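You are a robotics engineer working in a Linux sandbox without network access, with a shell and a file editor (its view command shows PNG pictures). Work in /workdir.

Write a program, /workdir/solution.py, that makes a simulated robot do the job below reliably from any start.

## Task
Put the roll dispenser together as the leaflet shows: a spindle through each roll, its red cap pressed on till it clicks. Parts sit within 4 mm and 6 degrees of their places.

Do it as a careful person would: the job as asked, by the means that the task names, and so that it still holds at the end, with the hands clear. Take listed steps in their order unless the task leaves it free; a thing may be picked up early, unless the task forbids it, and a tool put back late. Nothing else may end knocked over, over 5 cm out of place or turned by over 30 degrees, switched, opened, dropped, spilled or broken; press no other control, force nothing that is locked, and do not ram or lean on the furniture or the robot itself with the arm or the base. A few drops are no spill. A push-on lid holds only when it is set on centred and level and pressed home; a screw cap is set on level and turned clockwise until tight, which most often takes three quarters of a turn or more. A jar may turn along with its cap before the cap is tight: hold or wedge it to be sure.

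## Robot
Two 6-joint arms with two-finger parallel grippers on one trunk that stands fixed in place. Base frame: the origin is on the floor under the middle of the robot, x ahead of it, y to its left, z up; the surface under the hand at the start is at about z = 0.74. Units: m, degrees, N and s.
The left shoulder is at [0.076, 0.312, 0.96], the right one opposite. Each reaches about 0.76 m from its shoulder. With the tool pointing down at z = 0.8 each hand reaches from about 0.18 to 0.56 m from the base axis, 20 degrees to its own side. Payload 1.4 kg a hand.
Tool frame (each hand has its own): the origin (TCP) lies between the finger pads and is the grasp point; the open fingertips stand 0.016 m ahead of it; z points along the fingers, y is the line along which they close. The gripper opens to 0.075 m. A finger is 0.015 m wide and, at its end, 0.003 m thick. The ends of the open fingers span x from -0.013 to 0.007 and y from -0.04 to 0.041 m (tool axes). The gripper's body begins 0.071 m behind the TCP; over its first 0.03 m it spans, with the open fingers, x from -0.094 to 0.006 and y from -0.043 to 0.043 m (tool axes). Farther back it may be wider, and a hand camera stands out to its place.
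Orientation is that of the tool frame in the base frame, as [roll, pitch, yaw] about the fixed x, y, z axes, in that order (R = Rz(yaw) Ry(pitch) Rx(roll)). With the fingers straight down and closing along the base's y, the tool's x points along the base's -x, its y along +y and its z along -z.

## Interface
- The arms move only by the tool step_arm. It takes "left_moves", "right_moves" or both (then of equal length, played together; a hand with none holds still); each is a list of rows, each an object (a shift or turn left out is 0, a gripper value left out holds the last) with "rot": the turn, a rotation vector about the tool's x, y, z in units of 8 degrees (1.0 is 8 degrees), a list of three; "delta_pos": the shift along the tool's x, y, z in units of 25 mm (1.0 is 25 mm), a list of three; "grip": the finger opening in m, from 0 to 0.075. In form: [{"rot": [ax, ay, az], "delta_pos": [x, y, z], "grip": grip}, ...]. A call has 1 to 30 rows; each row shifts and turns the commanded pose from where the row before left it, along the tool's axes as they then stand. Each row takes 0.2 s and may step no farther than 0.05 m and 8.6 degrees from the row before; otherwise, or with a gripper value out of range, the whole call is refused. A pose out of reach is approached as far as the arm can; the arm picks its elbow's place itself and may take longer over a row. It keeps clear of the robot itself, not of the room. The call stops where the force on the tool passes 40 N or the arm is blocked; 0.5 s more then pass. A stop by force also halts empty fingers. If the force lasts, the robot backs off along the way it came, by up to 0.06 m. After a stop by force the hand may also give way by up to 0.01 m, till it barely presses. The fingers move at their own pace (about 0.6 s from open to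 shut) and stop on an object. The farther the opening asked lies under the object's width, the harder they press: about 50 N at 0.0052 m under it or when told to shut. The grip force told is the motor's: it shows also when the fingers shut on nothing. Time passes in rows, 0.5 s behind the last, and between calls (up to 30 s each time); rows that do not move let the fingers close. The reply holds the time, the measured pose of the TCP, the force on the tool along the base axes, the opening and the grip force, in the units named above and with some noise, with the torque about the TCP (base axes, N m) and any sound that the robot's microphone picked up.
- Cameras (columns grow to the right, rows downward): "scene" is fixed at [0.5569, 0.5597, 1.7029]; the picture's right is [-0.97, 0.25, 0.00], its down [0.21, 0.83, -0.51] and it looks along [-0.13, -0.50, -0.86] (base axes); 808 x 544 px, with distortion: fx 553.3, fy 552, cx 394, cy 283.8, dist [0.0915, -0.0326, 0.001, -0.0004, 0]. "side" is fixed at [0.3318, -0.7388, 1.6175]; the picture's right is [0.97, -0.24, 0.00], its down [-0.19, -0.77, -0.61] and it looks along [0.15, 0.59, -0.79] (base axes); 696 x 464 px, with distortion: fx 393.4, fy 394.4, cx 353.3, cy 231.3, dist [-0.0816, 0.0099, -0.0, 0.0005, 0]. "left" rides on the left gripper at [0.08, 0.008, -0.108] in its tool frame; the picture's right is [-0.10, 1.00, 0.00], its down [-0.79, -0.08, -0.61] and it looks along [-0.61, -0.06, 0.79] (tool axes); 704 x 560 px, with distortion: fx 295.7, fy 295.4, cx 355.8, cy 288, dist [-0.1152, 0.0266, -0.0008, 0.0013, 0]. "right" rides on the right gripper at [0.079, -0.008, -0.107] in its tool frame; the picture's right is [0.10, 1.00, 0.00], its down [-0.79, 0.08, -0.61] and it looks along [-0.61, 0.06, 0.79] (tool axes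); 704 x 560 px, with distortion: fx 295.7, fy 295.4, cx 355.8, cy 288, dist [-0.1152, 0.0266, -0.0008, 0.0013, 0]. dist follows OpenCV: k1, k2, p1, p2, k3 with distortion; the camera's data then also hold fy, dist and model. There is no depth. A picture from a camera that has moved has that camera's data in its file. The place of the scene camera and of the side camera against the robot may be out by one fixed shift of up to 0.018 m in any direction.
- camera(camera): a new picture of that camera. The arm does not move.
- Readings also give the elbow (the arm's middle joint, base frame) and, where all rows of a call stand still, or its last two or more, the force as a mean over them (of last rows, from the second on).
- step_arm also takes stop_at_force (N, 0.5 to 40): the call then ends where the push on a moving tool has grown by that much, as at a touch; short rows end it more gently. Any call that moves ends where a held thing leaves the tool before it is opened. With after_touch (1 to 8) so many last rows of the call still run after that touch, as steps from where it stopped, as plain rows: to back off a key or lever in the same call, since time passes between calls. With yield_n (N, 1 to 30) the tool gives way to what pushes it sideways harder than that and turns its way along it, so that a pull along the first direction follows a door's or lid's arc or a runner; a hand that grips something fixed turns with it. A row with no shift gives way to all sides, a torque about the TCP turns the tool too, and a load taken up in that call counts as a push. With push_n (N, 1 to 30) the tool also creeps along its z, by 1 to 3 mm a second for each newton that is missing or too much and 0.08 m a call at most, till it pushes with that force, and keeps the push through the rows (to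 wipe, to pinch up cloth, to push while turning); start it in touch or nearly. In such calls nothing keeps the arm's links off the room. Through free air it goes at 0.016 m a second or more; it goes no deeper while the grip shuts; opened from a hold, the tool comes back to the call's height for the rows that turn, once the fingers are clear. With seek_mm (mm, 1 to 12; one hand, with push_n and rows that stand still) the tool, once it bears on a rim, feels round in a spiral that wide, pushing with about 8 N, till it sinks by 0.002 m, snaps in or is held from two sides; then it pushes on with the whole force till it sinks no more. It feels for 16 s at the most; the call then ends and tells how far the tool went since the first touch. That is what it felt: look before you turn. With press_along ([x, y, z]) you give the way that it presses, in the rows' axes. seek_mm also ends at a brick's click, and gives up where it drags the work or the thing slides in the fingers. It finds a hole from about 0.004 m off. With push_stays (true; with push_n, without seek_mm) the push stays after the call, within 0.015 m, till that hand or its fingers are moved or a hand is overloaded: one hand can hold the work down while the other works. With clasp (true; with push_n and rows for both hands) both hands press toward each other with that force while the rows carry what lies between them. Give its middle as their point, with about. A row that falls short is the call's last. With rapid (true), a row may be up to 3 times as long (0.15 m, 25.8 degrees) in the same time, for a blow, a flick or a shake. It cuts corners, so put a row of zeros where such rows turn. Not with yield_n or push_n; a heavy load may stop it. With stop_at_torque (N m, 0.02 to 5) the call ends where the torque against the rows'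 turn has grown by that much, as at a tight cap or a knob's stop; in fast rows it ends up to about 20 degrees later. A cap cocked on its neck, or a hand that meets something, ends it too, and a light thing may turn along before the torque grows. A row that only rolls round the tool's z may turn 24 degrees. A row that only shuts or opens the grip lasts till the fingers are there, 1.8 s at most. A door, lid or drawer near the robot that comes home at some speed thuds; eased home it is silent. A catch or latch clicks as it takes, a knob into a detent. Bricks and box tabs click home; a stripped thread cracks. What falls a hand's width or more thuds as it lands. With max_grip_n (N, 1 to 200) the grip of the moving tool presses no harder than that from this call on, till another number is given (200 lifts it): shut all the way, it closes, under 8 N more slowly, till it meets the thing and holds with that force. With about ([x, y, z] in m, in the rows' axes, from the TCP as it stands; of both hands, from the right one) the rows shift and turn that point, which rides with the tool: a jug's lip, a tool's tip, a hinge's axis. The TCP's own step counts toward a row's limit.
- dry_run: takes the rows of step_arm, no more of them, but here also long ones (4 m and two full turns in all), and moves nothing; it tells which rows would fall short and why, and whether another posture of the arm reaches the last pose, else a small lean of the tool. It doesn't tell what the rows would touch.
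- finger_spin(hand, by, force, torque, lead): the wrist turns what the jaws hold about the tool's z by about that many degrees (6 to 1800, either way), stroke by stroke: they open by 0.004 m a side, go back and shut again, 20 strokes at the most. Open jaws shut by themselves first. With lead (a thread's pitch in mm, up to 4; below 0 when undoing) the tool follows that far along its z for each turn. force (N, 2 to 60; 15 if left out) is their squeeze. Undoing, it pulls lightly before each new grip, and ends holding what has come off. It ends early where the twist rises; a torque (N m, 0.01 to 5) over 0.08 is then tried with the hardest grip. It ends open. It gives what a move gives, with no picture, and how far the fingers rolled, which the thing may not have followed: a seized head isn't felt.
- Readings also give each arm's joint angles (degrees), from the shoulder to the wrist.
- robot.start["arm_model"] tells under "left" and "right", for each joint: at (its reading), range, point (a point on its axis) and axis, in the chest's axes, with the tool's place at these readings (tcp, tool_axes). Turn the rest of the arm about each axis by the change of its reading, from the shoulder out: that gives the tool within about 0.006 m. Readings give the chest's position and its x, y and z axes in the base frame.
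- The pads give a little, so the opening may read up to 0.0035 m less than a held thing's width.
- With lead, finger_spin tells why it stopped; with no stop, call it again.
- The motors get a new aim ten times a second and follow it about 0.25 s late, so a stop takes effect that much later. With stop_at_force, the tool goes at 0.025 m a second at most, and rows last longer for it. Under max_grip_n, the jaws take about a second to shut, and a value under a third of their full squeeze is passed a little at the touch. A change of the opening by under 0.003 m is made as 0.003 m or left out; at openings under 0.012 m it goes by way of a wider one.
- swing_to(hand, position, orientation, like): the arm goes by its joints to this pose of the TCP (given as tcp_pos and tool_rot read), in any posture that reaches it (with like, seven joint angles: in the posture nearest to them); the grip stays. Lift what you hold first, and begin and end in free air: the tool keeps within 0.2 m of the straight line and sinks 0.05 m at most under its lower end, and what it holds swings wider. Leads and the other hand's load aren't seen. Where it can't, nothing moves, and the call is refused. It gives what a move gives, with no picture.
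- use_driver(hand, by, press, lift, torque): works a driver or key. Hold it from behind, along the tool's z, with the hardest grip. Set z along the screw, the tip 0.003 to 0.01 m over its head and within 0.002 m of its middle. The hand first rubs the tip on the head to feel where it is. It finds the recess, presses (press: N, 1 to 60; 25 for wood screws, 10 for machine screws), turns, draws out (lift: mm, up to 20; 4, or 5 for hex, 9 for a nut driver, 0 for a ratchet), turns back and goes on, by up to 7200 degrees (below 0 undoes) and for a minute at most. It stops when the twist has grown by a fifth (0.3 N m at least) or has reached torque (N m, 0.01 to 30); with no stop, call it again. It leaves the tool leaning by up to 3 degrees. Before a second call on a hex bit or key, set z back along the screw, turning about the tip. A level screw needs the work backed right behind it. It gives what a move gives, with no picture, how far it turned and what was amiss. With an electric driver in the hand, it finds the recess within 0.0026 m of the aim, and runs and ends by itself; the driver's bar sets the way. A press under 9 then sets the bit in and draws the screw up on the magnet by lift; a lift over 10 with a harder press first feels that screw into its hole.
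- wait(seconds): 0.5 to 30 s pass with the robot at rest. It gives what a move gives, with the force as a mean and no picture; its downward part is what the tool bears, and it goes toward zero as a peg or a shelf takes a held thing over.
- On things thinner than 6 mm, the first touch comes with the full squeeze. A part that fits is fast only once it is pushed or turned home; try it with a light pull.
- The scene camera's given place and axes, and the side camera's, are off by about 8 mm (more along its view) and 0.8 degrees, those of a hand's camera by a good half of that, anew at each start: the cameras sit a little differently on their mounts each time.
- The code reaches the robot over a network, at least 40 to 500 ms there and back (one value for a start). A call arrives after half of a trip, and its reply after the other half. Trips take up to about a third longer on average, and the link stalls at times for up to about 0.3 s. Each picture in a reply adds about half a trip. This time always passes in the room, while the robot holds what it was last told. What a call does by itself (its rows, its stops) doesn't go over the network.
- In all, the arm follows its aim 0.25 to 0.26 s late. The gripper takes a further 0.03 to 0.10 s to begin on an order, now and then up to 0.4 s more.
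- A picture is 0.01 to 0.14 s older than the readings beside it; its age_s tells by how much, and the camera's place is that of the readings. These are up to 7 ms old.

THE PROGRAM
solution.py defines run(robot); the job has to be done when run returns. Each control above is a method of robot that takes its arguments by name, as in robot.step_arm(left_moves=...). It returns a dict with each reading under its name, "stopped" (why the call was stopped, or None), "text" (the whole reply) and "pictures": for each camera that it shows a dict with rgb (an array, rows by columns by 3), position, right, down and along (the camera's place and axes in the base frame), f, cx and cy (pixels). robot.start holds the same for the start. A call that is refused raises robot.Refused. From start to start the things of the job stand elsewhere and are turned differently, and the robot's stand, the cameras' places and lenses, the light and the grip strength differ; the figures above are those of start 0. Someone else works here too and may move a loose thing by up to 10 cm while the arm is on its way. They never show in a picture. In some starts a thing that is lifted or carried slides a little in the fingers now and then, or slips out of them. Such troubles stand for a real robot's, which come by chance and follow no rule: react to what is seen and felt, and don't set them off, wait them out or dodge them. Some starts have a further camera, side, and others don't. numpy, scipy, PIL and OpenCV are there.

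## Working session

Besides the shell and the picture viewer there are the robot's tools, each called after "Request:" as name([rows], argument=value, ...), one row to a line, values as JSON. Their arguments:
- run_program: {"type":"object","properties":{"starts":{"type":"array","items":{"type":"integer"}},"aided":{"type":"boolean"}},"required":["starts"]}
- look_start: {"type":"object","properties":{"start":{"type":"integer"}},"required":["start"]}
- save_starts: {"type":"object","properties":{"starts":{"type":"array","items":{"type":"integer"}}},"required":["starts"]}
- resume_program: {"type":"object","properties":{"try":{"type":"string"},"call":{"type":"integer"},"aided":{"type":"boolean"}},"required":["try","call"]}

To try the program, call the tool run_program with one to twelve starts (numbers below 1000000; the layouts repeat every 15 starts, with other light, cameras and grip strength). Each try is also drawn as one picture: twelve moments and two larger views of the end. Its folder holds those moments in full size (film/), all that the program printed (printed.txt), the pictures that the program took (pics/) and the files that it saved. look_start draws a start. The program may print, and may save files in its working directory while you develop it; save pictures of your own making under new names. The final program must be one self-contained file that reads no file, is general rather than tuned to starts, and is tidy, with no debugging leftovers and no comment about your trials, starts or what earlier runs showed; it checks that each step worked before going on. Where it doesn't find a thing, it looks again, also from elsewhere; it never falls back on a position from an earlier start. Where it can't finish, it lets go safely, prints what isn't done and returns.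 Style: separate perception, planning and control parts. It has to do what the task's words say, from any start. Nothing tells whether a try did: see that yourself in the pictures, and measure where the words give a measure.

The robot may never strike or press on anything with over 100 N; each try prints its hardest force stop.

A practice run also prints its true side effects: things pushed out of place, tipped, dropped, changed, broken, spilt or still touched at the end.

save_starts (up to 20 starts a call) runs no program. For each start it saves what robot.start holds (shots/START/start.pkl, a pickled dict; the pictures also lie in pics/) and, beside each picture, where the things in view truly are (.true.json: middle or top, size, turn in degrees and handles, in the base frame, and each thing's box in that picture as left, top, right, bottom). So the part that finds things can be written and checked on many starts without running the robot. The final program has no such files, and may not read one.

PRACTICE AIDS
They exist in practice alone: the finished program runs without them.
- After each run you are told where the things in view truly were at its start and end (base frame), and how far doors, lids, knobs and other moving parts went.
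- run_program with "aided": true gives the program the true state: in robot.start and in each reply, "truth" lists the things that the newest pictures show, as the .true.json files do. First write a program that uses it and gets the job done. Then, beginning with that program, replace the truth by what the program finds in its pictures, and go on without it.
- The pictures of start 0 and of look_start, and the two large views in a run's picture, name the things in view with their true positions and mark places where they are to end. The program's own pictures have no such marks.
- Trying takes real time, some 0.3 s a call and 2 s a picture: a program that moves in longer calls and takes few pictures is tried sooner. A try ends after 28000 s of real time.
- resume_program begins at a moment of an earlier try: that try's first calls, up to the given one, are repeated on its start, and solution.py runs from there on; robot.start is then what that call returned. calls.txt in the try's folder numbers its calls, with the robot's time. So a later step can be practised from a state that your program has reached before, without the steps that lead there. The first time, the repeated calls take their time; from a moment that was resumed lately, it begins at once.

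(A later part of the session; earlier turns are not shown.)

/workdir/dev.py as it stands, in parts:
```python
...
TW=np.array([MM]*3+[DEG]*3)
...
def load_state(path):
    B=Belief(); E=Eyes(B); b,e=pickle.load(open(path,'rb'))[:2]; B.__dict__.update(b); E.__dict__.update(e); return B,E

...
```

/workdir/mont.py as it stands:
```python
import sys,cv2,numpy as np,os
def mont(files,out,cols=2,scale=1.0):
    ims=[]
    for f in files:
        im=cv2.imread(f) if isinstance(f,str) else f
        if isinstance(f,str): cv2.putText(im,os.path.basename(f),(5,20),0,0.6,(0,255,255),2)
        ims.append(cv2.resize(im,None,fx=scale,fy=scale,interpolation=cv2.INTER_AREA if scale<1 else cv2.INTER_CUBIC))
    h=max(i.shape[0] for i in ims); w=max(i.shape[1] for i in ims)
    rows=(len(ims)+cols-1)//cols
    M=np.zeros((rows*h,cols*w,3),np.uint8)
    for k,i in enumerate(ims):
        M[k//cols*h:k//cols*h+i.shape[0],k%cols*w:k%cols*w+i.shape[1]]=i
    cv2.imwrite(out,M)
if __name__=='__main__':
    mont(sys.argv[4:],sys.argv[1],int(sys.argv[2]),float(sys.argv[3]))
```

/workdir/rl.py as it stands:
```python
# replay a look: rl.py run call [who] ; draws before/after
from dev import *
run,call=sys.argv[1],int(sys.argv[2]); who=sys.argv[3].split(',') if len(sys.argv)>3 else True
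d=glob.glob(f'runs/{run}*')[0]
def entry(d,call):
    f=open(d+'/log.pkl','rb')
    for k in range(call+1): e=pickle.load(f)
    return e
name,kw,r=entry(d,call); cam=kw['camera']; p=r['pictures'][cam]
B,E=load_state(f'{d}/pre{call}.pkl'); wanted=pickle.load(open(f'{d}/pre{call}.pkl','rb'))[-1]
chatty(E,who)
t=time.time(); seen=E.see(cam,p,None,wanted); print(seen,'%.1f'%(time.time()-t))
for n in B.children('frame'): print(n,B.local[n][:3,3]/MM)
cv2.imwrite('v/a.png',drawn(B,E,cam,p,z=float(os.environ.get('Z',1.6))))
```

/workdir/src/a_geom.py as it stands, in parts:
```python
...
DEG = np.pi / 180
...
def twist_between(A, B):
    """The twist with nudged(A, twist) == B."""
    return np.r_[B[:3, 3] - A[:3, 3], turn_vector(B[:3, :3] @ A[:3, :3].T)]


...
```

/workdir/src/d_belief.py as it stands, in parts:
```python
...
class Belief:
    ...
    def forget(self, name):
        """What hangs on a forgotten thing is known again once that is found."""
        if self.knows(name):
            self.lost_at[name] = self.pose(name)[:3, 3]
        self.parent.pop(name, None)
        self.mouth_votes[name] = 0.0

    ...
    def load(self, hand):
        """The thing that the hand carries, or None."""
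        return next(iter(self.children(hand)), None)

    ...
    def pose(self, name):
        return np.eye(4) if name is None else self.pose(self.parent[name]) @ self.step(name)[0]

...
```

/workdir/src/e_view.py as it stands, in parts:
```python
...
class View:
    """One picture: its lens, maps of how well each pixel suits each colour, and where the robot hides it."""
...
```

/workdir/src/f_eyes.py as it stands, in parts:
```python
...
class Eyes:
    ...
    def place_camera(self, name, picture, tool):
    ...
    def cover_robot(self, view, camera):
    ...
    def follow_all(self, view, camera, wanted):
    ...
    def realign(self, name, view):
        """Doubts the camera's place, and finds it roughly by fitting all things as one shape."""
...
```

```bash
cd /workdir; python3 rl.py 020_start80 275 2>&1 | cut -c1-200 | head -60
```

```text
    frame left sd3.8 122 m0.69 c0.72 e55 sh0.33 surp 47.2 [ 344.7  -138.48  748.03] -104
    green roll left sd3.9 103 m0.38 c0.16 e-5 sh0.35 surp 4.5 [ 414.88 -145.77  776.83] -103
    white roll left sd3.9 17 m0.47 c0.49 e1 sh0.12 surp 4.0 [ 354.38 -132.49  778.79] -103
    brown roll left sd3.8 11 m0.82 c0.57 e8 sh0.17 surp 4.7 [ 292.49 -118.04  779.48] -103
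    bar left sd5.9 62 m0.65 c1.00 e26 sh0.42 surp 19.5 [ 550.06 -813.42  737.88] 177
    frame left sd3.8 122 m0.69 c0.72 e55 sh0.33 surp 47.2 [ 344.7  -138.48  748.03] -104
    frame left sd17.4 408 m0.45 c0.61 e36 sh0.70 surp 53.5 [ 349.72 -142.15  746.84] -103
    bar left sd5.9 62 m0.65 c1.00 e26 sh0.42 surp 19.5 [ 550.06 -813.42  737.88] 177
    bar left sd12.8 60 m0.73 c1.00 e34 sh0.40 surp 37.0 [ 556.13 -805.48  737.07] 170
    green roll left sd3.4 113 m0.43 c0.14 e8 sh0.38 surp 10.3 [ 415.06 -147.28  779.04] -104
    white roll left sd3.4 17 m0.29 c0.60 e-4 sh0.12 surp 3.1 [ 348.04 -128.73  775.81] -103
    brown roll left sd3.4 12 m0.58 c0.31 e4 sh0.18 surp 2.9 [ 289.55 -115.43  777.27] -103
    spindle 1 left sd3.5 None   
    spindle 2 left sd3.5 None   
    spindle 3 left sd3.7 None   
    cap 1 left sd2.4 56 m0.38 c0.50 e-4 sh0.72 surp 7.8 [325.16  27.15 781.93] -104
    cap 2 left sd3.5 99 m0.25 c0.41 e-29 sh1.00 surp 1.4 [380.83  -8.2  777.37] -103
    cap 3 left sd3.5 88 m0.32 c0.44 e-20 sh1.00 surp 3.1 [441.57 -23.02 776.55] -104
    leaflet left sd4.5 46 m0.17 c0.31 e-17 sh0.22 surp 0.5 [ 729.81 -397.62  739.8 ] -76
    rest left sd3.5 None   
    frame left sd17.3 459 m0.35 c0.52 e-33 sh0.71 surp 207.4 [ 352.7  -156.07  744.6 ] -107
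    green roll left sd6.1 113 m0.44 c0.14 e10 sh0.38 surp 10.1 [ 414.87 -145.86  779.1 ] -104
    white roll left sd6.1 23 m0.43 c0.40 e-1 sh0.16 surp 5.0 [ 353.36 -126.72  776.79] -104
    brown roll left sd6.1 11 m0.73 c0.32 e6 sh0.17 surp 2.8 [ 289.43 -116.28  777.2 ] -103
    spindle 1 left sd11.0 None   
    spindle 2 left sd11.0 None   
    spindle 3 left sd11.0 None   
    cap 1 left sd9.0 45 m0.87 c1.00 e32 sh0.71 surp 49.0 [323.7   20.08 784.92] -102
    cap 2 left sd11.0 86 m0.88 c0.99 e67 sh0.88 surp 80.4 [389.67 -15.73 785.61] -104
    cap 3 left sd11.0 79 m0.91 c0.95 e64 sh0.90 surp 128.2 [448.54 -28.99 787.8 ] -104
    leaflet left sd12.2 14 m0.57 c0.78 e4 sh0.08 surp 11.9 [ 732.75 -395.51  740.18] -69
    rest left sd11.9 None   
    leaflet left sd4.5 46 m0.15 c0.31 e-18 sh0.22 surp 2.4 [ 729.95 -397.54  739.87] -76
    leaflet left sd10.8 20 m0.50 c0.56 e2 sh0.50 surp 2.0 [ 893.54 -748.53  739.83] -54
    leaflet left sd10.8 15 m0.53 c0.53 e3 sh0.38 surp 3.3 [ 895.38 -747.05  739.97] -60
    leaflet left sd10.8 15 m0.80 c0.95 e9 sh0.08 surp 2.7 [ 872.04 -587.98  740.21] -70
    leaflet left sd10.8 15 m0.73 c0.95 e8 sh0.08 surp 0.6 [ 872.84 -587.36  740.18] -71
    leaflet left sd10.8 23 m0.48 c0.83 e2 sh0.16 surp 2.6 [ 890.32 -658.8   740.6 ] -63
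    leaflet left sd10.8 26 m0.46 c0.83 e2 sh0.19 surp 0.6 [ 886.69 -662.1   740.21] -62
    leaflet left sd10.8 15 m0.27 c0.52 e-3 sh0.38 surp 0.6 [ 880.18 -699.85  740.07] -57
    leaflet left sd10.7 29 m0.69 c0.82 e14 sh0.14 surp 4.2 [ 868.56 -529.01  745.04] -78
    leaflet left sd10.8 37 m0.54 c0.85 e9 sh0.17 surp 2.3 [ 876.25 -533.63  743.83] -79
    leaflet left sd10.8 102 m0.24 c0.94 e-27 sh0.61 surp 2.1 [ 889.38 -888.01  739.97] -76
{'bar', 'cap 1'} 4.7
green roll [-2.35 76.68 35.01]
white roll [-2.04 15.54 35.39]
brown roll [ -1.65 -43.41  35.  ]
spindle 1 [ 2.66 75.06 36.68]
spindle 2 [ 2.3  15.83 36.41]
spindle 3 [  4.74 -43.45  36.7 ]
cap 2 [-128.15   16.76   33.97]
cap 3 [-127.32   76.86   33.47]
```

```bash
cd /workdir; cat src/d_belief.py; cat dev.py; cat t24.py
```

```text
# ======================================================================================
# Perception: the estimate of where everything is
# ======================================================================================
ROLLS = ('green roll', 'white roll', 'brown roll')
SPINDLES = ('spindle 1', 'spindle 2', 'spindle 3')
CAPS = ('cap 1', 'cap 2', 'cap 3')
PARTS = (*ROLLS, 'bar', *SPINDLES, *CAPS)
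THINGS = ('leaflet', 'frame', 'rest', *PARTS)
FIXED_CAMERAS = ('scene', 'side')
ARM_SLACK = spread(0.9, 0.13)


def make_shapes():
    return {'frame': frame_shape(), 'rest': rest_shape(), 'bar': bar_shape(), 'leaflet': leaflet_shape(),
            **dict(zip(ROLLS, map(roll_shape, (GREEN, PALE, BROWN)))),
            **dict.fromkeys(SPINDLES, spindle_shape()), **dict.fromkeys(CAPS, cap_shape())}


def stance(name):
    """How a thing lies on the table, as its pose over the origin."""
    if name in SPINDLES:
        return pose((0, 0, TABLE + 0.010), turn(EY * -1.8 * DEG))
    return pose((0, 0, TABLE + (0.022 if name in ROLLS else 0.0137 if name in CAPS else 0.011 if name == 'bar' else 0)))


def lying(shift, yaw):
    """Covariance of a thing on the table whose place (mm) and turn (degrees) are uncertain."""
    return spread((shift, shift, 0.4), (0.15, 0.15, yaw))


def tumbled(T):
    """Covariance of a long thing that may lie aslant on other things."""
    axes = np.kron(np.diag((1, 0)), np.eye(3)) + np.kron(np.diag((0, 1)), levelled(T)[:3, :3])
    return axes @ spread((12, 12, 14), (20, 10, 6)) @ axes.T


def grip_play(local, shift, angle):
    """Covariance of a held thing that may have slid and turned about the grasp point."""
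    carry = twist_carry(local[:3, 3])
    return carry @ spread(shift, angle) @ carry.T


class Belief:
    """A tree of uncertain poses with one joint covariance (an iterated Kalman filter).

    Each arm has a shoulder, offsets of its joints' readings, some slack at the tool, which is
    forgotten as the arm moves, and a camera. A thing hangs on the table, a hand or another thing.
    """

    def __init__(self):
        names = [f'{part} {hand}' for hand in HANDS for part in ('shoulder', 'joints', 'camera')]
        names += [*HANDS, *THINGS, *(f'camera {name}' for name in FIXED_CAMERAS)]
        self.slot = {name: slice(6 * k, 6 * k + 6) for k, name in enumerate(names)}
        self.cov = np.zeros((6 * len(names),) * 2)
        self.parent, self.local, self.read_joints, self.lost_at = {}, {}, {}, {}
        self.table_top, self.mouth_votes, self.fallen = None, dict.fromkeys(CAPS, 0.0), {}
        self.opening = dict.fromkeys(HANDS, OPEN)
        self.shapes = make_shapes()
        for hand in HANDS:
            self.put(f'shoulder {hand}', None, pose(shoulder(hand)), spread(3, 0.4))
            self.put(f'joints {hand}', f'shoulder {hand}', np.zeros(6), np.eye(6) * (2.2 * DEG) ** 2)
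            self.put(hand, f'joints {hand}', np.eye(4), ARM_SLACK)

    def put(self, name, parent, local, cov):
        """Sets a pose anew, with its covariance in the parent's axes."""
        slot = self.slot[name]
        self.parent[name], self.local[name] = parent, local
        self.cov[slot], self.cov[:, slot] = 0, 0
        self.cov[slot, slot] = cov

    def snapshot(self):
        return dict(self.parent), dict(self.local), self.cov.copy()

    def restore(self, snapshot):
        self.parent, self.local, self.cov = (part.copy() for part in snapshot)

    def loosen(self, name, cov):
        self.cov[self.slot[name], self.slot[name]] += cov

    def forget(self, name):
        """What hangs on a forgotten thing is known again once that is found."""
        if self.knows(name):
            self.lost_at[name] = self.pose(name)[:3, 3]
        self.parent.pop(name, None)
        self.mouth_votes[name] = 0.0

    def let_fall(self, name):
        """Notes where a part fell; till it is grasped again, it may lie anyhow."""
        self.forget(name)
        if name in PARTS and name in self.lost_at:
            self.fallen[name] = self.lost_at[name]

    def play(self, name, wide):
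        """How far a thing may have crept since it was last seen or, if wide, have been nudged."""
        if self.parent[name] is None:
            return lying(12 if name == 'frame' else 8, 5) if wide else spread((0.2, 0.2, 0.05), (0.02, 0.02, 0.08))
        if self.parent[name] in HANDS:
            shift, angle = ((7, 0.5, 5), (1.5, 7, 1)) if wide else ((0.4, 0.1, 0.4), (0.1, 0.4, 0.1))
            return grip_play(self.local[name], shift, angle)
        if wide:
            return spread((5, 0.5, 0.5), 0.3) if name in (*ROLLS, 'bar') else spread((10, 2, 2), 1.0)
        return spread((0.5, 0.1, 0.1), 0.05)

    def grasped(self, name, hand):
        """The closing jaws centre a thing between them and square it to their faces."""
        T = self.relative(name, hand)[0]
        self.fallen.pop(name, None)
        if name != 'frame':
            along, across = unit(T[:3, 0] * (1, 0, 1)), EY if T[1, 1] > 0 else -EY
            T = pose(T[:3, 3] * (1, 0, 1), np.c_[along, across, np.cross(along, across)])
        self.put(name, hand, T, grip_play(T, (1.5, 0.5, 1.5), (0.7, 1.0, 0.5)))

    def laid_down(self, name):
        T = self.pose(name)
        self.put(name, None, flat_pose(*T[:2, 3], 0, heading(T)) @ stance(name), lying(3, 2))

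    def seated(self, names, cradle):
        """The one of these things that sits on a cradle's axis, or None."""
        for name in names:
            if self.parent.get(name) == 'frame':
                off_axis = norm(self.local[name][1:3, 3] - (CRADLES[cradle], AXIS_HEIGHT))
                if off_axis < (0.006 if name in ROLLS else 0.025):
                    return name
        return None

    def is_in_a_wall(self, name):
        """A roll has little play along its cradle: where it seems to have gone farther, the frame has moved."""
        return name in ROLLS and self.parent[name] == 'frame' and abs(self.local[name][0, 3]) > 6.5 * MM

    def load(self, hand):
        """The thing that the hand carries, or None."""
        return next(iter(self.children(hand)), None)

    def knows(self, name):
        return name is None or name in self.parent and self.knows(self.parent[name])

    def known(self):
        return [name for name in THINGS if self.knows(name)]

    def children(self, name):
        return [child for child in self.known() if self.parent[child] == name]

    def set_reading(self, hand, tool):
        """Takes the tool's pose as the motors tell it."""
        q = solve_joints(shifted(tool, -shoulder(hand)))
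        way = norm((q - self.read_joints.get(hand, q)) * (1, 1, 1, 0.5, 0.5, 0.2))
        self.read_joints[hand] = q
        if way > 0.1 * DEG:
            kept, slot = 0.9 * np.exp(-way / 0.25), self.slot[hand]
            self.local[hand] = nudged(np.eye(4), kept * twist_between(np.eye(4), self.local[hand]))
            self.cov[slot] *= kept
            self.cov[:, slot] *= kept
            self.loosen(hand, (1 - kept ** 2) * ARM_SLACK)
            self.loosen(f'joints {hand}', np.eye(6) * min(way, 0.5) * (0.04 * DEG) ** 2)

    def joints(self, hand):
        return self.read_joints[hand] + self.local[f'joints {hand}']

    def step(self, name):
        """A pose in its parent's frame, and the twist of it that each of its six states gives."""
        if not name.startswith('joints'):
            return self.local[name], np.eye(6)
        T, points, axes = chain(self.joints(name.split()[1]))
        return T, np.vstack([np.cross(axes, T[:3, 3] - points).T, axes.T])

    def pose(self, name):
        return np.eye(4) if name is None else self.pose(self.parent[name]) @ self.step(name)[0]

    def locate(self, name):
        """A pose in the base frame, and its twist as a linear function of the state."""
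        if name is None:
            return np.eye(4), np.zeros((6, len(self.cov)))
        outer, J = self.locate(self.parent[name])
        local, own = self.step(name)
        T = outer @ local
        J = twist_carry(T[:3, 3] - outer[:3, 3]) @ J
        J[:, self.slot[name]] += twist_turn(outer[:3, :3]) @ own
        return T, J

    def relative(self, name, base):
        """The same, seen from another pose of the tree."""
        (T, J), (B, K) = self.locate(name), self.locate(base)
        return inverse(B) @ T, twist_turn(B[:3, :3].T) @ (J - twist_carry(T[:3, 3] - B[:3, 3]) @ K)

    def expected(self, name, base):
        T, H = self.relative(name, base)
        return T, H @ self.cov @ H.T

    def surprise(self, name, camera, sighting):
        """Squared Mahalanobis distance of a sighting from what is expected."""
        T, cov = self.expected(name, camera)
        miss = sighting.weights @ twist_between(T, sighting.pose) + sighting.rest
        return miss @ np.linalg.solve(sighting.weights @ cov @ sighting.weights.T + np.eye(6), miss)

    def learn(self, name, camera, sighting):
        before, change = dict(self.local), np.zeros(len(self.cov))
        for _ in range(3):
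            T, H = self.relative(name, camera)
            H = sighting.weights @ H
            miss = sighting.weights @ twist_between(T, sighting.pose) + sighting.rest
            gain = np.linalg.solve(H @ self.cov @ H.T + np.eye(6), H @ self.cov).T
            change = gain @ (miss + H @ change)
            for key, value in before.items():
                step = change[self.slot[key]]
                self.local[key] = value + step if value.ndim == 1 else nudged(value, step)
        self.cov -= gain @ H @ self.cov
        self.cov = (self.cov + self.cov.T) / 2

    # ---- the arms as they truly stand ----
    def joints_for(self, hand, tools):
        """True joint angles that bring the tool to these poses, and the room that they leave."""
        tools = np.asarray(tools)
        q = solve_joints(inverse(self.pose(f'shoulder {hand}')) @ tools @ inverse(self.local[hand]))
        room = np.minimum(joint_room(q - self.local[f'joints {hand}']), (q[..., 2] - ELBOW_KINK - 10 * DEG) / 2)
        return q, np.minimum(room, (mount_gap(tools) - 5 * MM) * 0.4 * DEG / MM)

    def tool_at(self, hand, q):
        return self.pose(f'shoulder {hand}') @ chain(q)[0] @ self.local[hand]

    def balls(self, hand, q):
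        return apply(self.pose(f'shoulder {hand}'), arm_balls(chain(q)[1]))

    def gripper(self, hand):
        return gripper_shape(round(self.opening[hand] / MM))


import pickle,json,glob,time,sys,os
for f in sorted(glob.glob('/workdir/src/[a-w]_*.py')): exec(compile(open(f).read(),f,'exec'))
from mont import mont
np.set_printoptions(precision=2,suppress=True,linewidth=190)
def truth(start):
    T={}
    for f in glob.glob(f'/workdir/shots/{start}/pics/*.true.json'):
        for t in json.load(open(f))['things']:
            if 'centre' in t: T[(t['name'],tuple(t['centre']))]=t
    return [T[k] for k in sorted(T)]
def start_of(s): return pickle.load(open(f'/workdir/shots/{s}/start.pkl','rb'))
TW=np.array([MM]*3+[DEG]*3)
KIND={'dispenser frame':['frame'],'spindle rest':['rest'],'food bag refill':['green roll'],'cling film refill':['white roll'],'baking paper refill':['brown roll'],'guide bar':['bar'],'spindle':list(SPINDLES),'end cap':list(CAPS)}
def read_pose(r,h): return pose(r[h+'_tcp_pos'],Rotation.from_euler('xyz',r[h+'_tool_rot'],degrees=True).as_matrix())
def compare(B,TR):
    out=[]
    for n in THINGS:
        if not B.knows(n): out.append(n+':-'); continue
        T=B.pose(n); c=[t for t in TR if n in KIND.get(t['name'],[])]
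        if not c: out.append('%s:(%.3f %.3f %.0f)'%(n,T[0,3],T[1,3],heading(T)/DEG)); continue
        t=min(c,key=lambda t:norm(t['centre'][:2]-T[:2,3])); yaw=t['yaw']-(90 if n in SPINDLES+CAPS else 0)
        out.append('%s:%d/%d'%(n.replace('spindle ','s').replace(' roll','').replace('ap ',''),norm(t['centre'][:2]-T[:2,3])/MM,wrap(heading(T)/DEG-yaw,180 if n in ROLLS+('bar','rest') else 360)))
    return ' '.join(out)
def drawn(B,E,name,p,z=1,things=None,gain=1):
    v=View(p,E.table_tone.get(name)); cam='camera '+name; E.cover_robot(v,cam); im=np.clip(p['rgb'][:,:,::-1]*float(gain),0,255).astype(np.uint8); e=cv2.morphologyEx(v.open,cv2.MORPH_GRADIENT,np.ones((2,2),np.uint8))>0; im[e]=(0,200,200)
    im=cv2.resize(im,None,fx=z,fy=z,interpolation=cv2.INTER_CUBIC)
    for n in things or B.known():
        F=E.fitter(n,v,cam); T=B.relative(n,cam)[0]; ed=F.visible(T); u=v.project(apply(T,ed.point))
        for a,b in zip(u[v.shows(u)],ed.outward.any(1)[v.shows(u)]): cv2.circle(im,tuple(((a+.5)*z*16-8).astype(int).tolist()),10,(255,0,255) if b else (0,0,255),-1,shift=4)
    return im
def fresh(st,verbose=False):
    B=Belief(); E=Eyes(B)
    if verbose: chatty(E,verbose)
    for h in HANDS: B.set_reading(h,read_pose(st,h)); B.opening[h]=st[h+'_width']
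    return B,E
def load_log(path):
    f=open(path if path.endswith('.pkl') else glob.glob(f'/workdir/runs/{path}*')[0]+'/log.pkl','rb'); L=[]
    while 1:
        try: L.append(pickle.load(f))
        except EOFError: return L
def load_state(path):
    B=Belief(); E=Eyes(B); b,e=pickle.load(open(path,'rb'))[:2]; B.__dict__.update(b); E.__dict__.update(e); return B,E

def chatty(E,who=True):
    fitter=E.fitter
    def wrapped(t,view,cam,shape=None):
        F=fitter(t,view,cam,shape); fit=F.fit
        def f(*a):
            s=fit(*a)
            if who is True or t in who: print('   ',t,cam[7:],'sd%.1f'%(np.sqrt(np.trace(a[1][:3,:3]))/MM),None if s is None else '%d m%.2f c%.2f e%.0f sh%.2f'%s[3:8], '' if s is None else 'surp %.1f'%E.belief.surprise(t,cam,s), '' if s is None else (E.belief.pose(cam)@s.pose)[:3,3]/MM, '' if s is None else round(heading(E.belief.pose(cam)@s.pose)/DEG))
            return s
        F.fit=f; return F
    E.fitter=wrapped
# replays a sample of looks with the present code and compares the seen sets and errors with the trace
from dev import *
import re,resource
tot=0;t0=time.time()
for run in sys.argv[2:]:
    d=glob.glob(f'runs/{run}*')[0]; old={}
    for l in open(d+'/trace.txt'):
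        m=re.match(r'(\d+) LOOK \w+ by \w+ [\d.]+s (.*)',l)
        if m: old[int(m[1])]=set(re.findall(r'(\w+):[-\d(]',m[2]))
    f=open(d+'/log.pkl','rb'); k=-1; n=0
    while 1:
        try: name,kw,r=pickle.load(f); k+=1
        except Exception: break
        if k not in old: continue
        n+=1
        if n%int(sys.argv[1]): continue
        B,E=load_state(f'{d}/pre{k}.pkl'); wanted=pickle.load(open(f'{d}/pre{k}.pkl','rb'))[-1]; before={x:B.pose(x) for x in B.known()}
        t=time.time(); seen=E.see(kw['camera'],r['pictures'][kw['camera']],None,wanted); tot+=1
        sh=lambda n:n.replace('spindle ','s').replace(' roll','').replace('ap ','')
        new={sh(x) for x in seen if x!='leaflet'}; lost=[x for x in before if not B.knows(x)]
        moved=['%s %.0f'%(sh(x),norm(B.pose(x)[:3,3]-T[:3,3])/MM) for x,T in before.items() if B.knows(x) and x!='leaflet' and k>20 and norm(B.pose(x)[:3,3]-T[:3,3])>5*MM]
        if new!=old[k] or lost or moved: print(run,k,kw['camera'],'+',new-old[k] or '','-',old[k]-new or '','lost',lost or '',moved or '','%.1fs'%(time.time()-t))
print(tot,'looks',(time.time()-t0)/tot,'rss MB',resource.getrusage(0).ru_maxrss/1000)
```

```bash
cd /workdir; cat src/g_plan.py
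```

```text
# ======================================================================================
# Planning: clearance and ways through the air
# ======================================================================================
FAR = 0.03
HAND_BALLS = ((-0.044, 0, -0.08), (0.06, 0, -0.11))


@functools.lru_cache(maxsize=None)
def hand_skin():
    """Points on the shut hand, the way that each goes as it opens, and the margin that each keeps."""
    shape = gripper_shape(20)
    fine, coarse = shape.skin(5 * MM), shape.skin(16 * MM)
    points = np.vstack([fine[fine[:, 2] > -0.025], coarse[coarse[:, 2] <= -0.025]])
    points = np.vstack([points[shape.distance(points) > -1 * MM], WRIST_IN_TOOL])
    way = np.outer(np.sign(points[:, 1]) * (points[:, 2] > -0.06), EY / 2)
    return points - 0.02 * way, way, np.r_[0.007 * ramp(-points[:-1, 2], 0.0, 0.07), 0.055]


@functools.lru_cache(maxsize=None)
def thing_skin(shape):
    return shape.skin(0.016 if min(shape.high - shape.low) > 0.05 else 0.01)


class Space:
    """The table, the known things and the other arm at each of the given postures, as obstacles for one hand."""

    def __init__(self, belief, hand, skip=(), postures=()):
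        self.belief, self.hand, other = belief, hand, OTHER[hand]
        solids = [(belief.shapes[name], belief.pose(name), 0.015 if name == 'leaflet' else 0.0)
                  for name in belief.known() if name not in skip and belief.parent[name] != hand]
        solids.append((mount_shape(), np.eye(4), 0.0))
        solids += [(belief.gripper(other), belief.tool_at(other, q), 0.008) for q in postures]
        self.arm = np.reshape([belief.balls(other, q) for q in postures], (-1, 3))
        self.hands = np.reshape([apply(belief.tool_at(other, q), HAND_BALLS) for q in postures], (-1, 3))
        self.solids = [(shape, inverse(T), margin) for shape, T, margin in solids]
        boxes = np.array([apply(T, lattice(*zip(s.low - margin, s.high + margin))) for s, T, margin in solids])
        self.lows, self.highs = boxes.min(1), boxes.max(1)

    def gaps(self, poses, points, margins=0.0, table=1.0, far=FAR):
        """For each pose, how far its points stay from everything (far at most); table scales the height."""
        poses = np.reshape(poses, (-1, 4, 4))
        world = poses[:, :3, :3] @ points.T + poses[:, :3, 3:]
        margins = np.broadcast_to(margins, len(points))
        gaps = np.minimum((world[:, 2] - TABLE - margins).min(1) * table, far)
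        low, high = world - margins - far, world + margins + far
        overlap = (low.min((0, 2)) < self.highs) & (high.max((0, 2)) > self.lows)
        for k in np.flatnonzero(overlap.all(1)):
            shape, back, margin = self.solids[k]
            near = ((low < self.highs[k, :, None]) & (high > self.lows[k, :, None])).all(1) & (gaps[:, None] > 0)
            which, point = np.nonzero(near)
            if len(which):
                distances = shape.distance(apply(back, world[which, :, point]))
                np.minimum.at(gaps, which, distances - margins[point] - margin)
        for centre in self.arm:
            if norm(np.clip(centre, low.min((0, 2)), high.max((0, 2))) - centre) < ARM_RADIUS:
                gaps = np.minimum(gaps, (norm(world - centre[:, None], axis=1) - margins).min(1) - ARM_RADIUS - 0.01)
        return gaps

    def hand_gaps(self, tools, opening, table=1.0, far=FAR):
        points, way, margins = hand_skin()
        return self.gaps(tools, points + opening * way, margins, table, far)

    def moving_gaps(self, joints, opening):
        """The same at these joint angles, for the hand, what it holds, and its arm against the other one."""
        belief, load = self.belief, self.belief.load(self.hand)
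        tools = np.array([belief.tool_at(self.hand, q) for q in joints])
        gaps = self.hand_gaps(tools, opening)
        if load:
            gaps = np.minimum(gaps, self.gaps(tools @ belief.local[load], thing_skin(belief.shapes[load])))
        arms = np.array([belief.balls(self.hand, q) for q in joints])
        apart = norm(arms[:, :, None] - np.vstack([self.arm, self.hands]), axis=3).min((1, 2), initial=1.0)
        return np.minimum(gaps, apart - 2 * ARM_RADIUS - 0.01)


def joint_line(a, b, step=4 * DEG):
    return np.linspace(a, b, int(np.abs((b - a) * (1.3, 1.3, 1, 1, 1, 0.7)).max() / step) + 2)[1:]


def plan_way(belief, hand, goal, opening):
    """Joint angles to go through toward the goal, over the things; None if there is no clear way."""
    space, start = Space(belief, hand, postures=[belief.joints(OTHER[hand])]), belief.joints(hand)

    def raised(q, angle):
        q = q + np.array([0, -1.2, 0.2, 1, 0, 0]) * angle * DEG
        q[3] = min(q[3], JOINT_HIGH[3] - 3 * DEG + belief.local[f'joints {hand}'][3])
        return q
    ends, best = space.moving_gaps([start, goal], opening), (-np.inf, None)
    if ends[1] < min(ends[0], 0):
        return None
    for up, down in sorted(itertools.product((0, 3, 6, 10, 16, 26), repeat=2), key=sum):
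        corners = [start] + [raised(q, angle) for q, angle in ((start, up), (goal, down)) if angle] + [goal]
        way = np.vstack([joint_line(a, b) for a, b in zip(corners, corners[1:])])
        steps = np.arange(len(way))
        needed = np.minimum(np.minimum(ends[0] + 2 * MM * steps, ends[1] + 2 * MM * steps[::-1]) - 3 * MM, 0.025)
        found = space.moving_gaps(way, opening)
        if (found >= needed).all():
            return corners[1:]
        if (found >= np.minimum(needed, 0.008)).all() and (found - needed).min() > best[0]:
            best = (found - needed).min(), corners[1:]
    return best[1]


def plan_view(belief, hands, targets, rays, distances, postures=()):
    """A hand and a pose of its tool from which its camera sees the targets, the first along one of the rays."""
    rolls = np.array([turn(EZ * roll * DEG) for roll in range(0, 360, 20)])
    aims = np.array([facing(unit((u, v, 1))).T for u, v in ((0, -0.5), (0, -0.25), (0.5, -0.45), (-0.5, -0.45))])
    turns = np.array([facing(ray) for ray in rays])[:, None, None] @ rolls[:, None] @ aims
    turns = turns.reshape(len(rays), -1, 3, 3)
    cameras = np.tile(np.eye(4), (len(distances), *turns.shape[:2], 1, 1))
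    cameras[..., :3, :3] = turns
    cameras[..., :3, 3] = targets[0] - np.multiply.outer(distances, rays)[:, :, None]
    cameras = cameras.reshape(-1, 4, 4)
    points = (targets - cameras[:, None, :3, 3]) @ cameras[:, :3, :3]
    u, v = np.abs(points[..., 0] / points[..., 2]), points[..., 1] / points[..., 2]
    hidden = (points[..., 2] < 0.05) | (u > 1.05) | (v < -0.9) | (v > np.maximum(u - 0.5, -0.2))
    entries = []
    for hand in hands:
        tools = cameras @ inverse(belief.local[f'camera {hand}'])
        q, room = belief.joints_for(hand, tools)
        costs = 6 * hidden.mean(1) + 2 * ramp(room, 12 * DEG, 2 * DEG) + 0.5 * norm(q - belief.joints(hand), axis=1)
        space = Space(belief, hand, postures=postures)
        for k in [k for k in np.argsort(costs) if room[k] > 2 * DEG][:150]:
            if space.moving_gaps([q[k]], OPEN)[0] > 0.025:
                entries.append((costs[k], hand, tools[k]))
                break
    return min(entries, key=lambda entry: entry[0])[1:] if entries else None


def facing(ray):
    """A rotation that turns z into the ray."""
    side = unit(np.cross(ray, EX if abs(ray[0]) < 0.8 else EY))
    return np.c_[side, np.cross(ray, side), ray]


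def downward(azimuths, tilts):
    """Rays that slant down by these tilts from the vertical, toward these azimuths."""
    return np.array([turn(EZ * azimuth) @ turn(EY * -tilt * DEG) @ -EZ for azimuth in azimuths for tilt in tilts])


# ======================================================================================
# Planning: grasps
# ======================================================================================
def grasp_pose(along, pitch, flip, depth):
    """The tool in the frame of a long thing that it takes from above; the pitch leans it toward +x."""
    R = turn(EY * pitch) @ turn(EZ * np.pi * flip) @ TOOL_DOWN
    return pose(EX * along - R[:, 2] * depth, R)


def backed(tool, distance):
    """The tool drawn back along its fingers."""
    return tool @ pose(EZ * -distance)


HOVER = 0.065
# One end of a transfer: its choices, each a row of poses of the thing (the first is where the fingers
# close or open), what each choice costs, the fingers' opening, and what may be touched.
Station = namedtuple('Station', 'places costs opening skip')
Grasps = namedtuple('Grasps', 'poses costs')
Choice = namedtuple('Choice', 'cost hand grasp picks')


def tools_at(station, grasps):
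    """Tool poses by grasp, choice and step; the last two steps lead away along the fingers."""
    tools = station.places @ np.reshape(grasps, (-1, 1, 1, 4, 4))
    return np.concatenate([tools, backed(tools[:, :, :1], 0.03), backed(tools[:, :, :1], HOVER)], 2)


def reach_costs(belief, hand, tools, leeway):
    room = belief.joints_for(hand, tools)[1].min(-1) + leeway * 2.5 * DEG
    return np.where(room > 2 * DEG, 2 * ramp(room, 10 * DEG, 2 * DEG) ** 2, np.inf)


def cheapest(space, station, tools, costs, limit, leeway):
    """The cost and number of the station's best choice, with its clearance counted in."""
    best, order = (np.inf, None), np.argsort(costs)
    for batch in np.split(order, range(6, len(order), 6)):
        batch = batch[costs[batch] < min(limit, best[0] - 0.5)]
        if not len(batch):
            break
        gaps = space.hand_gaps(tools[batch, 0], station.opening, 2.5, 0.008) + leeway * 2 * MM
        for k, gap in sorted(zip(batch, gaps), key=lambda entry: costs[entry[0]] + narrowness(entry[1])):
            if costs[k] + narrowness(gap) < min(limit, best[0]):
                gap = min(gap, space.hand_gaps(tools[k, 1:], station.opening, 2.5, 0.008).min() + leeway * 2 * MM)
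                best = min(best, (costs[k] + narrowness(gap), k), key=lambda entry: entry[0])
    return best


def narrowness(gap):
    return 3 * ramp(gap, 6.5 * MM, 1.5 * MM) ** 2 if gap > 1.5 * MM else np.inf


def choose_grasp(belief, hands, grasps, stations, leeway=False, enough=8):
    """The hand, the grasp and the choice at each station that cost the least together, or None.

    With leeway, the margins that a first plan keeps may be used up.
    """
    entries, best = [], Choice(np.inf, None, None, None)
    tools = [tools_at(station, grasps.poses) for station in stations]
    for hand in hands:
        costs = [station.costs + reach_costs(belief, hand, T, leeway) for station, T in zip(stations, tools)]
        spaces = [Space(belief, hand, station.skip) for station in stations]
        bounds = grasps.costs + sum(c.min(1) for c in costs)
        entries += [(bounds[g], g, hand, costs, spaces) for g in np.flatnonzero(np.isfinite(bounds))]
    for total, g, hand, costs, spaces in sorted(entries, key=lambda entry: entry[0])[:80]:
        enough -= best.hand is not None
        if total >= best.cost - 0.1 or enough < 0:
            break
        picks = []
        for station, T, c, space in zip(stations, tools, costs, spaces):
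            if total < best.cost:
                total -= c[g].min()
                cost, k = cheapest(space, station, T[g], c[g], best.cost - total, leeway)
                total, picks = total + cost, picks + [k]
        if total < best.cost:
            best = Choice(total, hand, grasps.poses[g], picks)
    return best if best.hand else None


def any_grasp(belief, hands, grasps, stations):
    """The same, with leeway where there is no grasp without it."""
    return choose_grasp(belief, hands, grasps, stations) or choose_grasp(belief, hands, grasps, stations, leeway=True)


def one_grasp(grasp):
    return Grasps(grasp[None], np.zeros(1))


def keep_grasp(belief, hand, grasp, stations):
    return choose_grasp(belief, [hand], one_grasp(grasp), stations, leeway=True)


def grasps_of(alongs, pitches, depth, along_unit=30):
    """All grasps at these places (mm) and pitches (degrees); those in the middle and upright cost least."""
    table = lattice(alongs, pitches, (0, 1))
    poses = np.array([grasp_pose(along * MM, pitch * DEG, flip, depth) for along, pitch, flip in table])
    return Grasps(poses, (table[:, 0] / along_unit) ** 2 + (table[:, 1] / 30) ** 2)


def usual_grasps(grasps):
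    """The cheapest grasp of each orientation."""
    poses = grasps.poses[np.argsort(grasps.costs)]
    return poses[np.sort(np.unique(poses[:, :3, :3].round(3) + 0.0, axis=0, return_index=True)[1])]


def round_station(rows, costs, opening, skip, most_lean, lifts=(0,)):
    """Any of these rows of poses, with the hand leaning sideways by up to so many degrees, if need be a little high."""
    table = lattice(range(len(rows)), np.linspace(-1, 1, 2 * (most_lean // 6) + 1) * most_lean, lifts)
    places = [shifted(np.array(rows[int(k)]) @ spun(EX * lean * DEG), EZ * lift * MM) for k, lean, lift in table]
    extra = 2 * (table[:, 1] / max(most_lean, 1)) ** 2 + (table[:, 2] / 4) ** 2
    return Station(np.array(places), np.array(costs)[table[:, 0].astype(int)] + extra, opening, skip)


def upright_grasp(local):
    """The tool as seen from the round thing in it, rolled about the thing's axis till it stands above."""
    grasp = inverse(local)
    return spun(EX * -np.arctan2(grasp[1, 2], -grasp[2, 2])) @ grasp
```

```bash
cd /workdir; cat > t56.py <<'E'
from dev import *
d='runs/020_start80'
f=open(d+'/log.pkl','rb')
want=[214,231,243,260,275,291,324,340,358,384,411]
for k in range(max(want)+1):
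    name,kw,r=pickle.load(f)
    if k in (262,265,266,267,273): print(k,np.array(r['left_joint angles']))
    if k not in want: continue
    B,E=load_state(f'{d}/pre{k}.pkl'); p=r['pictures']['left']
    print(k,np.array(r['left_joint angles']),'off',B.local['joints left']/DEG)
    E.place_camera('left',p,None); v=View(p,E.table_tone['left']); E.cover_robot(v,'camera left')
    T0=B.pose('left')
    if k>=275 and k<384: B.forget('cap 1')
    E.realign('left',v)
    F=E.follow_all(v,'camera left',())
    print('    ',sorted(F.seen),'amiss',F.amiss,'\n     off',B.local['joints left']/DEG,'tool moved',twist_between(T0,B.pose('left'))/TW)
E
python3 t56.py
```

```text
Traceback (most recent call last):
  File "/workdir/t56.py", line 10, in <module>
    print(k,np.array(r['left_joint angles']),'off',B.local['joints left']/DEG)
                     ~^^^^^^^^^^^^^^^^^^^^^
KeyError: 'left_joint angles'
```

```bash
cd /workdir; python3 - <<'E'
import pickle
f=open('runs/020_start80/log.pkl','rb')
for k in range(3):
    n,kw,r=pickle.load(f); print(n,[x for x in r])
E
sed -i "s/np.array(r\['left_joint angles'\])/B.read_joints['left']\/DEG/; /if k in (262/d" t56.py; python3 t56.py
```

```text
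start ['stopped', 'text', 'time', 'left_tcp_pos', 'left_tool_rot', 'left_wrist_force', 'left_ft_torque', 'left_width', 'left_finger_force', 'left_joint angles', 'left_elbow', 'right_tcp_pos', 'right_tool_rot', 'right_wrist_force', 'right_ft_torque', 'right_width', 'right_finger_force', 'right_joint angles', 'right_elbow', 'chest position', 'chest axes', 'truth', 'pictures', 'arm_model']
step_arm ['stopped', 'text', 'time', 'left_tcp_pos', 'left_tool_rot', 'left_wrist_force', 'left_ft_torque', 'left_width', 'left_finger_force', 'left_joint angles', 'left_elbow', 'right_tcp_pos', 'right_tool_rot', 'right_wrist_force', 'right_ft_torque', 'right_width', 'right_finger_force', 'right_joint angles', 'right_elbow', "left joints allow a turn about the tool's z of", 'chest position', 'chest axes', 'truth', 'pictures']
step_arm ['stopped', 'text', 'time', 'left_tcp_pos', 'left_tool_rot', 'left_wrist_force', 'left_ft_torque', 'left_width', 'left_finger_force', 'left_joint angles', 'left_elbow', 'right_tcp_pos', 'right_tool_rot', 'right_wrist_force', 'right_ft_torque', 'right_width', 'right_finger_force', 'right_joint angles', 'right_elbow', "right joints allow a turn about the tool's z of", 'chest position', 'chest axes', 'truth', 'pictures']
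214 [-26.01  53.29  79.98  45.08 -21.2   98.9 ] off [-0.3   1.   -1.28 -2.81 -1.48  4.98]
     ['brown roll', 'cap 3', 'frame', 'spindle 1', 'spindle 2', 'spindle 3'] amiss set() 
     off [-0.37  0.77 -1.23 -2.63 -1.04  5.27] tool moved [ 0.16  0.5   0.82  0.43 -0.1   0.24]
231 [ -8.37  29.07 113.54  21.4  -34.38 -62.81] off [-0.3   1.04 -1.33 -2.75 -1.44  5.05]
     ['bar', 'brown roll', 'cap 1', 'cap 2', 'frame'] amiss set() 
     off [-0.41  1.03 -1.22 -2.98 -1.68  5.17] tool moved [-0.29 -1.45  0.43 -0.26 -0.06 -0.1 ]
243 [-31.37  39.27 102.8   26.42 -36.15 -70.96] off [-0.32  1.07 -1.23 -2.84 -1.52  5.05]
     ['bar', 'cap 3', 'frame', 'leaflet'] amiss {'cap 2'} 
     off [-0.52  1.16 -0.93 -3.55 -1.52  5.33] tool moved [-0.82 -1.37 -1.42 -0.15 -0.13  0.03]
260 [-10.62  70.09  37.16  67.76 -37.89 -89.21] off [-0.35  1.09 -1.27 -2.82 -1.55  5.04]
     ['bar', 'brown roll', 'cap 1', 'cap 2', 'cap 3', 'frame', 'rest', 'spindle 3', 'white roll'] amiss set() 
     off [-0.09  0.71 -2.14 -3.35 -1.49  5.01] tool moved [ 7.89  1.27  8.41 -0.27 -1.76  0.22]
275 [-34.54  29.12 120.71  18.4  -36.02 -67.9 ] off [-0.1   0.74 -2.18 -3.32 -1.49  5.04]
     ['bar', 'cap 2', 'cap 3', 'frame', 'green roll', 'leaflet'] amiss set() 
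     off [-0.34  0.41 -0.36 -3.15 -1.37  4.93] tool moved [-11.13   6.43  -5.18   1.02   1.22  -0.26]
291 [-34.26  30.43 120.52  17.68 -36.4  -70.89] off [-0.12  0.55 -1.97 -3.66 -1.7   5.04]
     ['cap 2', 'cap 3', 'frame'] amiss set() 
     off [ 0.05  0.42 -0.52 -2.33 -1.56  4.17] tool moved [-10.71   9.74  -5.57   1.46   1.58  -0.44]
324 [-34.38  31.01 117.68  19.86 -37.12 -71.7 ] off [-0.13 -0.56  0.51 -5.01 -1.79  5.17]
     ['bar', 'cap 2', 'cap 3', 'frame'] amiss set() 
     off [ 0.99  1.02  0.25 -4.32 -5.24  3.61] tool moved [-3.91  1.72 -6.14 -1.92  2.57 -1.  ]
340 [-32.95  31.29 118.94  17.26 -39.5  -72.48] off [-0.15 -0.79  1.03 -5.29 -1.8   5.23]
     ['bar', 'cap 2', 'cap 3', 'green roll'] amiss set() 
     off [-0.23  0.27  0.42 -4.54 -1.53  4.64] tool moved [-0.8   1.22 -6.07  0.81  0.49 -0.43]
358 [-32.95  31.49 118.46  17.29 -39.33 -72.18] off [-0.16 -0.91  1.32 -5.45 -1.79  5.25]
     ['bar', 'cap 2', 'cap 3', 'green roll'] amiss set() 
     off [-0.14  0.24  0.46 -4.38 -1.66  4.52] tool moved [-0.21  1.25 -5.77  0.76  0.61 -0.48]
384 [-23.77  22.53 129.4   -6.11  15.47  10.88] off [-0.2  -0.99  1.54 -5.62 -1.79  5.35]
     [] amiss {'cap 1', 'leaflet'} 
     off [-0.2  -0.99  1.54 -5.62 -1.79  5.35] tool moved [0. 0. 0. 0. 0. 0.]
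411 [ -8.43  -0.22 125.04  36.21  -8.03  -9.17] off [-0.12 -1.23  2.28 -5.77 -1.92  5.03]
     ['brown roll', 'cap 1', 'cap 2', 'cap 3', 'frame', 'green roll', 'leaflet', 'rest', 'spindle 3', 'white roll'] amiss set() 
     off [-0.44 -0.18 -0.11 -3.52 -1.5   5.22] tool moved [ 3.31 -1.17  5.38  0.47  0.94  0.02]
```

```bash
cd /workdir; python3 rl.py 020_start80 260 2>&1 | cut -c1-200 | grep -v leaflet | head -60; sed -n 1,81p src/b_kin.py
```

```text
    frame left sd2.7 182 m0.69 c0.79 e84 sh0.31 surp 20.5 [ 329.39 -123.53  741.01] -103
    white roll left sd2.7 23 m0.83 c0.86 e17 sh0.09 surp 1.7 [ 350.54 -130.29  777.56] -103
    brown roll left sd2.8 100 m0.88 c0.43 e80 sh0.33 surp 15.2 [ 288.2  -112.28  777.25] -104
    bar left sd4.3 90 m0.79 c0.99 e60 sh0.66 surp 19.8 [ 546.18 -814.63  740.18] 177
    bar left sd4.3 90 m0.79 c0.99 e60 sh0.66 surp 19.8 [ 546.18 -814.63  740.18] 177
    brown roll left sd2.5 109 m0.89 c0.41 e87 sh0.36 surp 31.9 [ 287.89 -112.71  780.83] -104
    frame left sd2.4 181 m0.48 c0.84 e20 sh0.32 surp 11.2 [ 331.17 -127.36  743.66] -103
    white roll left sd2.4 33 m0.67 c0.79 e15 sh0.12 surp 14.7 [ 346.27 -126.37  779.4 ] -103
    spindle 2 left sd2.4 None   
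    spindle 3 left sd2.0 30 m0.63 c1.00 e12 sh0.14 surp 2.0 [ 290.05 -121.21  778.99] -104
    cap 1 left sd1.8 99 m0.72 c0.97 e54 sh1.00 surp 68.5 [576.46  85.   749.13] -97
    cap 2 left sd2.0 99 m0.83 c0.85 e70 sh1.00 surp 16.2 [376.85  -5.25 776.6 ] -103
    cap 3 left sd1.6 81 m0.86 c0.98 e62 sh0.82 surp 14.7 [434.59 -20.65 775.14] -103
    rest left sd2.0 85 m0.81 c0.75 e59 sh0.79 surp 8.6 [ 413.28 -537.46  740.35] -114
    brown roll left sd5.2 108 m0.91 c0.46 e91 sh0.36 surp 22.0 [ 290.29 -116.62  779.36] -103
    frame left sd17.0 531 m0.71 c0.73 e272 sh0.61 surp 13.0 [ 327.89 -130.15  741.87] -104
    spindle 2 left sd10.7 None   
    cap 1 left sd11.4 99 m0.82 c1.00 e69 sh1.00 surp 46.0 [578.52  84.66 750.08] -96
    frame left sd3.5 185 m0.68 c0.90 e84 sh0.31 surp 1.7 [ 334.39 -127.74  742.75] -103
    green roll left sd3.6 None   
    white roll left sd3.5 32 m0.91 c0.85 e27 sh0.12 surp 1.1 [ 349.76 -129.12  776.58] -103
    brown roll left sd3.5 107 m0.93 c0.42 e94 sh0.35 surp 1.1 [ 292.82 -116.93  776.46] -103
    bar left sd7.8 103 m0.93 c0.99 e92 sh0.76 surp 2.2 [ 547.36 -815.42  750.53] 177
    bar left sd7.8 103 m0.93 c0.99 e92 sh0.76 surp 2.2 [ 547.36 -815.42  750.53] 177
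    brown roll left sd3.0 105 m0.90 c0.42 e89 sh0.34 surp 1.4 [ 292.52 -116.97  776.44] -103
    frame left sd1.8 186 m0.70 c0.90 e90 sh0.31 surp 4.5 [ 334.37 -128.18  742.29] -103
    frame left sd17.1 537 m0.78 c0.78 e332 sh0.60 surp 1.9 [ 332.98 -130.53  741.34] -103
    white roll left sd1.4 32 m0.88 c0.85 e26 sh0.12 surp 8.5 [ 350.26 -129.74  776.25] -103
    green roll left sd1.5 None   
    spindle 1 left sd1.6 None   
    spindle 2 left sd2.0 None   
    spindle 3 left sd1.5 29 m0.62 c1.00 e11 sh0.13 surp 17.1 [ 291.19 -124.52  777.36] -104
    cap 1 left sd2.1 98 m0.90 c1.00 e81 sh1.00 surp 2.1 [583.13  82.45 753.78] -97
    cap 2 left sd1.7 100 m0.85 c0.87 e74 sh1.00 surp 1.1 [380.18  -7.13 776.07] -103
    cap 3 left sd1.3 81 m0.80 c0.98 e54 sh0.84 surp 2.4 [438.4  -21.77 775.87] -104
    rest left sd1.6 86 m0.79 c0.80 e57 sh0.78 surp 5.9 [ 415.03 -537.81  739.7 ] -114
    green roll left sd5.2 None   
    spindle 1 left sd10.5 None   
    spindle 2 left sd10.5 None   
{'spindle 3', 'white roll', 'bar', 'cap 2', 'cap 3', 'frame', 'cap 1', 'rest', 'brown roll'} 4.1
green roll [-2.25 76.65 35.05]
white roll [-2.34 15.56 35.29]
brown roll [ -1.22 -43.41  34.92]
spindle 1 [ 2.91 75.09 36.78]
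spindle 2 [ 4.19 15.5  36.42]
spindle 3 [  5.14 -43.49  36.66]
cap 2 [-128.06   16.79   33.98]
cap 3 [-127.26   76.86   33.44]
# ======================================================================================
# Kinematics
# ======================================================================================
SIDE = {'left': 1.0, 'right': -1.0}
HANDS = tuple(SIDE)
OTHER = {'left': 'right', 'right': 'left'}
SHOULDER_OFFSET, UPPER_ARM, FOREARM, WRIST_DROP = 0.02, 0.264, (0.245, 0.06), 0.074
ELBOW_KINK = np.arctan2(FOREARM[1], FOREARM[0])
WRIST_IN_TOOL = np.array([-0.044, 0.0, -0.1663])
TOOL_DOWN = np.diag([-1.0, 1.0, -1.0])
JOINT_LOW = np.array([-110, -60, 2, -88, -88, -118]) * DEG
JOINT_HIGH = np.array([110, 118, 175, 88, 88, 118]) * DEG
JOINT_STIFFNESS = np.array([200.0, 200.0, 200.0, 11.0, 11.0, 11.0])
ARM_RADIUS, OPEN = 0.045, 0.075


def shoulder(hand):
    return np.array([0.06, 0.3 * SIDE[hand], 0.96])


def chain(q):
    """The tool's pose, and a point on and the direction of each joint's axis, seen from the shoulder."""
    R = turn(EZ * q[0])
    pitch_axis = R[:, 1]
    points = [np.zeros(3), R[:, 0] * SHOULDER_OFFSET]
    R = R @ turn(EY * q[1])
    points.append(points[-1] + R[:, 2] * UPPER_ARM)
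    R = R @ turn(EY * (q[2] - np.pi / 2))
    points.append(points[-1] + R[:, 0] * FOREARM[0] + R[:, 2] * FOREARM[1])
    R = R @ turn(EY * (q[3] - np.pi / 2))
    wrist, yaw_axis = points[-1] - R[:, 2] * WRIST_DROP, R[:, 0]
    R = R @ turn(EX * q[4])
    roll_axis = R[:, 2]
    R = R @ turn(EZ * q[5]) @ TOOL_DOWN
    axes = [EZ, pitch_axis, pitch_axis, pitch_axis, yaw_axis, roll_axis]
    return pose(wrist - R @ WRIST_IN_TOOL, R), np.array(points + [wrist, wrist]), np.array(axes)


def solve_joints(T):
    """Joint angles for one pose or a stack of poses seen from the shoulder (elbow straight if too far)."""
    R = T[..., :3, :3]
    w = T[..., :3, 3] + R @ WRIST_IN_TOOL
    q1 = np.arctan2(w[..., 1], w[..., 0])
    out = np.stack([np.cos(q1), np.sin(q1), 0 * q1], -1)
    up = -R[..., :, 2]
    q5 = np.arcsin(np.clip(-(up * np.cross(EZ, out)).sum(-1), -1, 1))
    lean = np.arctan2((up * out).sum(-1), up[..., 2])
    yaw_axis = out * np.cos(lean)[..., None] - EZ * np.sin(lean)[..., None]
    q6 = np.arctan2((-R[..., :, 0] * np.cross(up, yaw_axis)).sum(-1), (-R[..., :, 0] * yaw_axis).sum(-1))
    r = np.hypot(w[..., 0], w[..., 1]) - SHOULDER_OFFSET + WRIST_DROP * np.sin(lean)
    z = w[..., 2] + WRIST_DROP * np.cos(lean)
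    fore = np.hypot(*FOREARM)
    bend = np.arccos(np.clip((r * r + z * z - UPPER_ARM ** 2 - fore ** 2) / (2 * UPPER_ARM * fore), -1, 1))
    q2 = np.arctan2(r, z) - np.arctan2(fore * np.sin(bend), UPPER_ARM + fore * np.cos(bend))
    q3 = bend + ELBOW_KINK
    return np.stack([q1, q2, q3, lean + np.pi - q2 - q3, q5, q6], -1)


def joint_room(q):
    """How far the joints stay from their limits and the elbow from being straight."""
    return np.minimum(np.minimum(q - JOINT_LOW, JOINT_HIGH - q).min(-1), (q[..., 2] - ELBOW_KINK - 14 * DEG) / 2)


def mount_gap(tools):
    """Roughly how far the hand stays, at each of the poses, from the platform and the arms' feet."""
    corners = np.array([(104, 0, -116), (0, 45, -85), (0, -45, -85), (-94, 45, -85), (-94, -45, -85), (-44, 0, -166)])
    x, y, z = np.moveaxis(tools[..., :3, :3] @ corners.T * MM + tools[..., :3, 3:], -2, 0)
    gaps = np.maximum(np.minimum(np.maximum(x - 0.17, z - 0.86), x - 0.11), np.abs(y) - 0.44)
    return (gaps - (0, 0, 0, 0, 0, 0.04)).min(-1)


def arm_balls(points):
    """Centres of balls that cover an arm down to its wrist."""
    return np.vstack([np.linspace(a, b, count) for a, b, count in zip(points[1:], points[2:], (6, 6, 3))])


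def tool_turn(azimuth=0.0, lean=0.0, spin=0.0):
    """Fingers down, spun about their axis, then leant outward along the given azimuth."""
    return turn(EZ * azimuth) @ turn(EY * -lean) @ turn(EZ * spin) @ TOOL_DOWN
```

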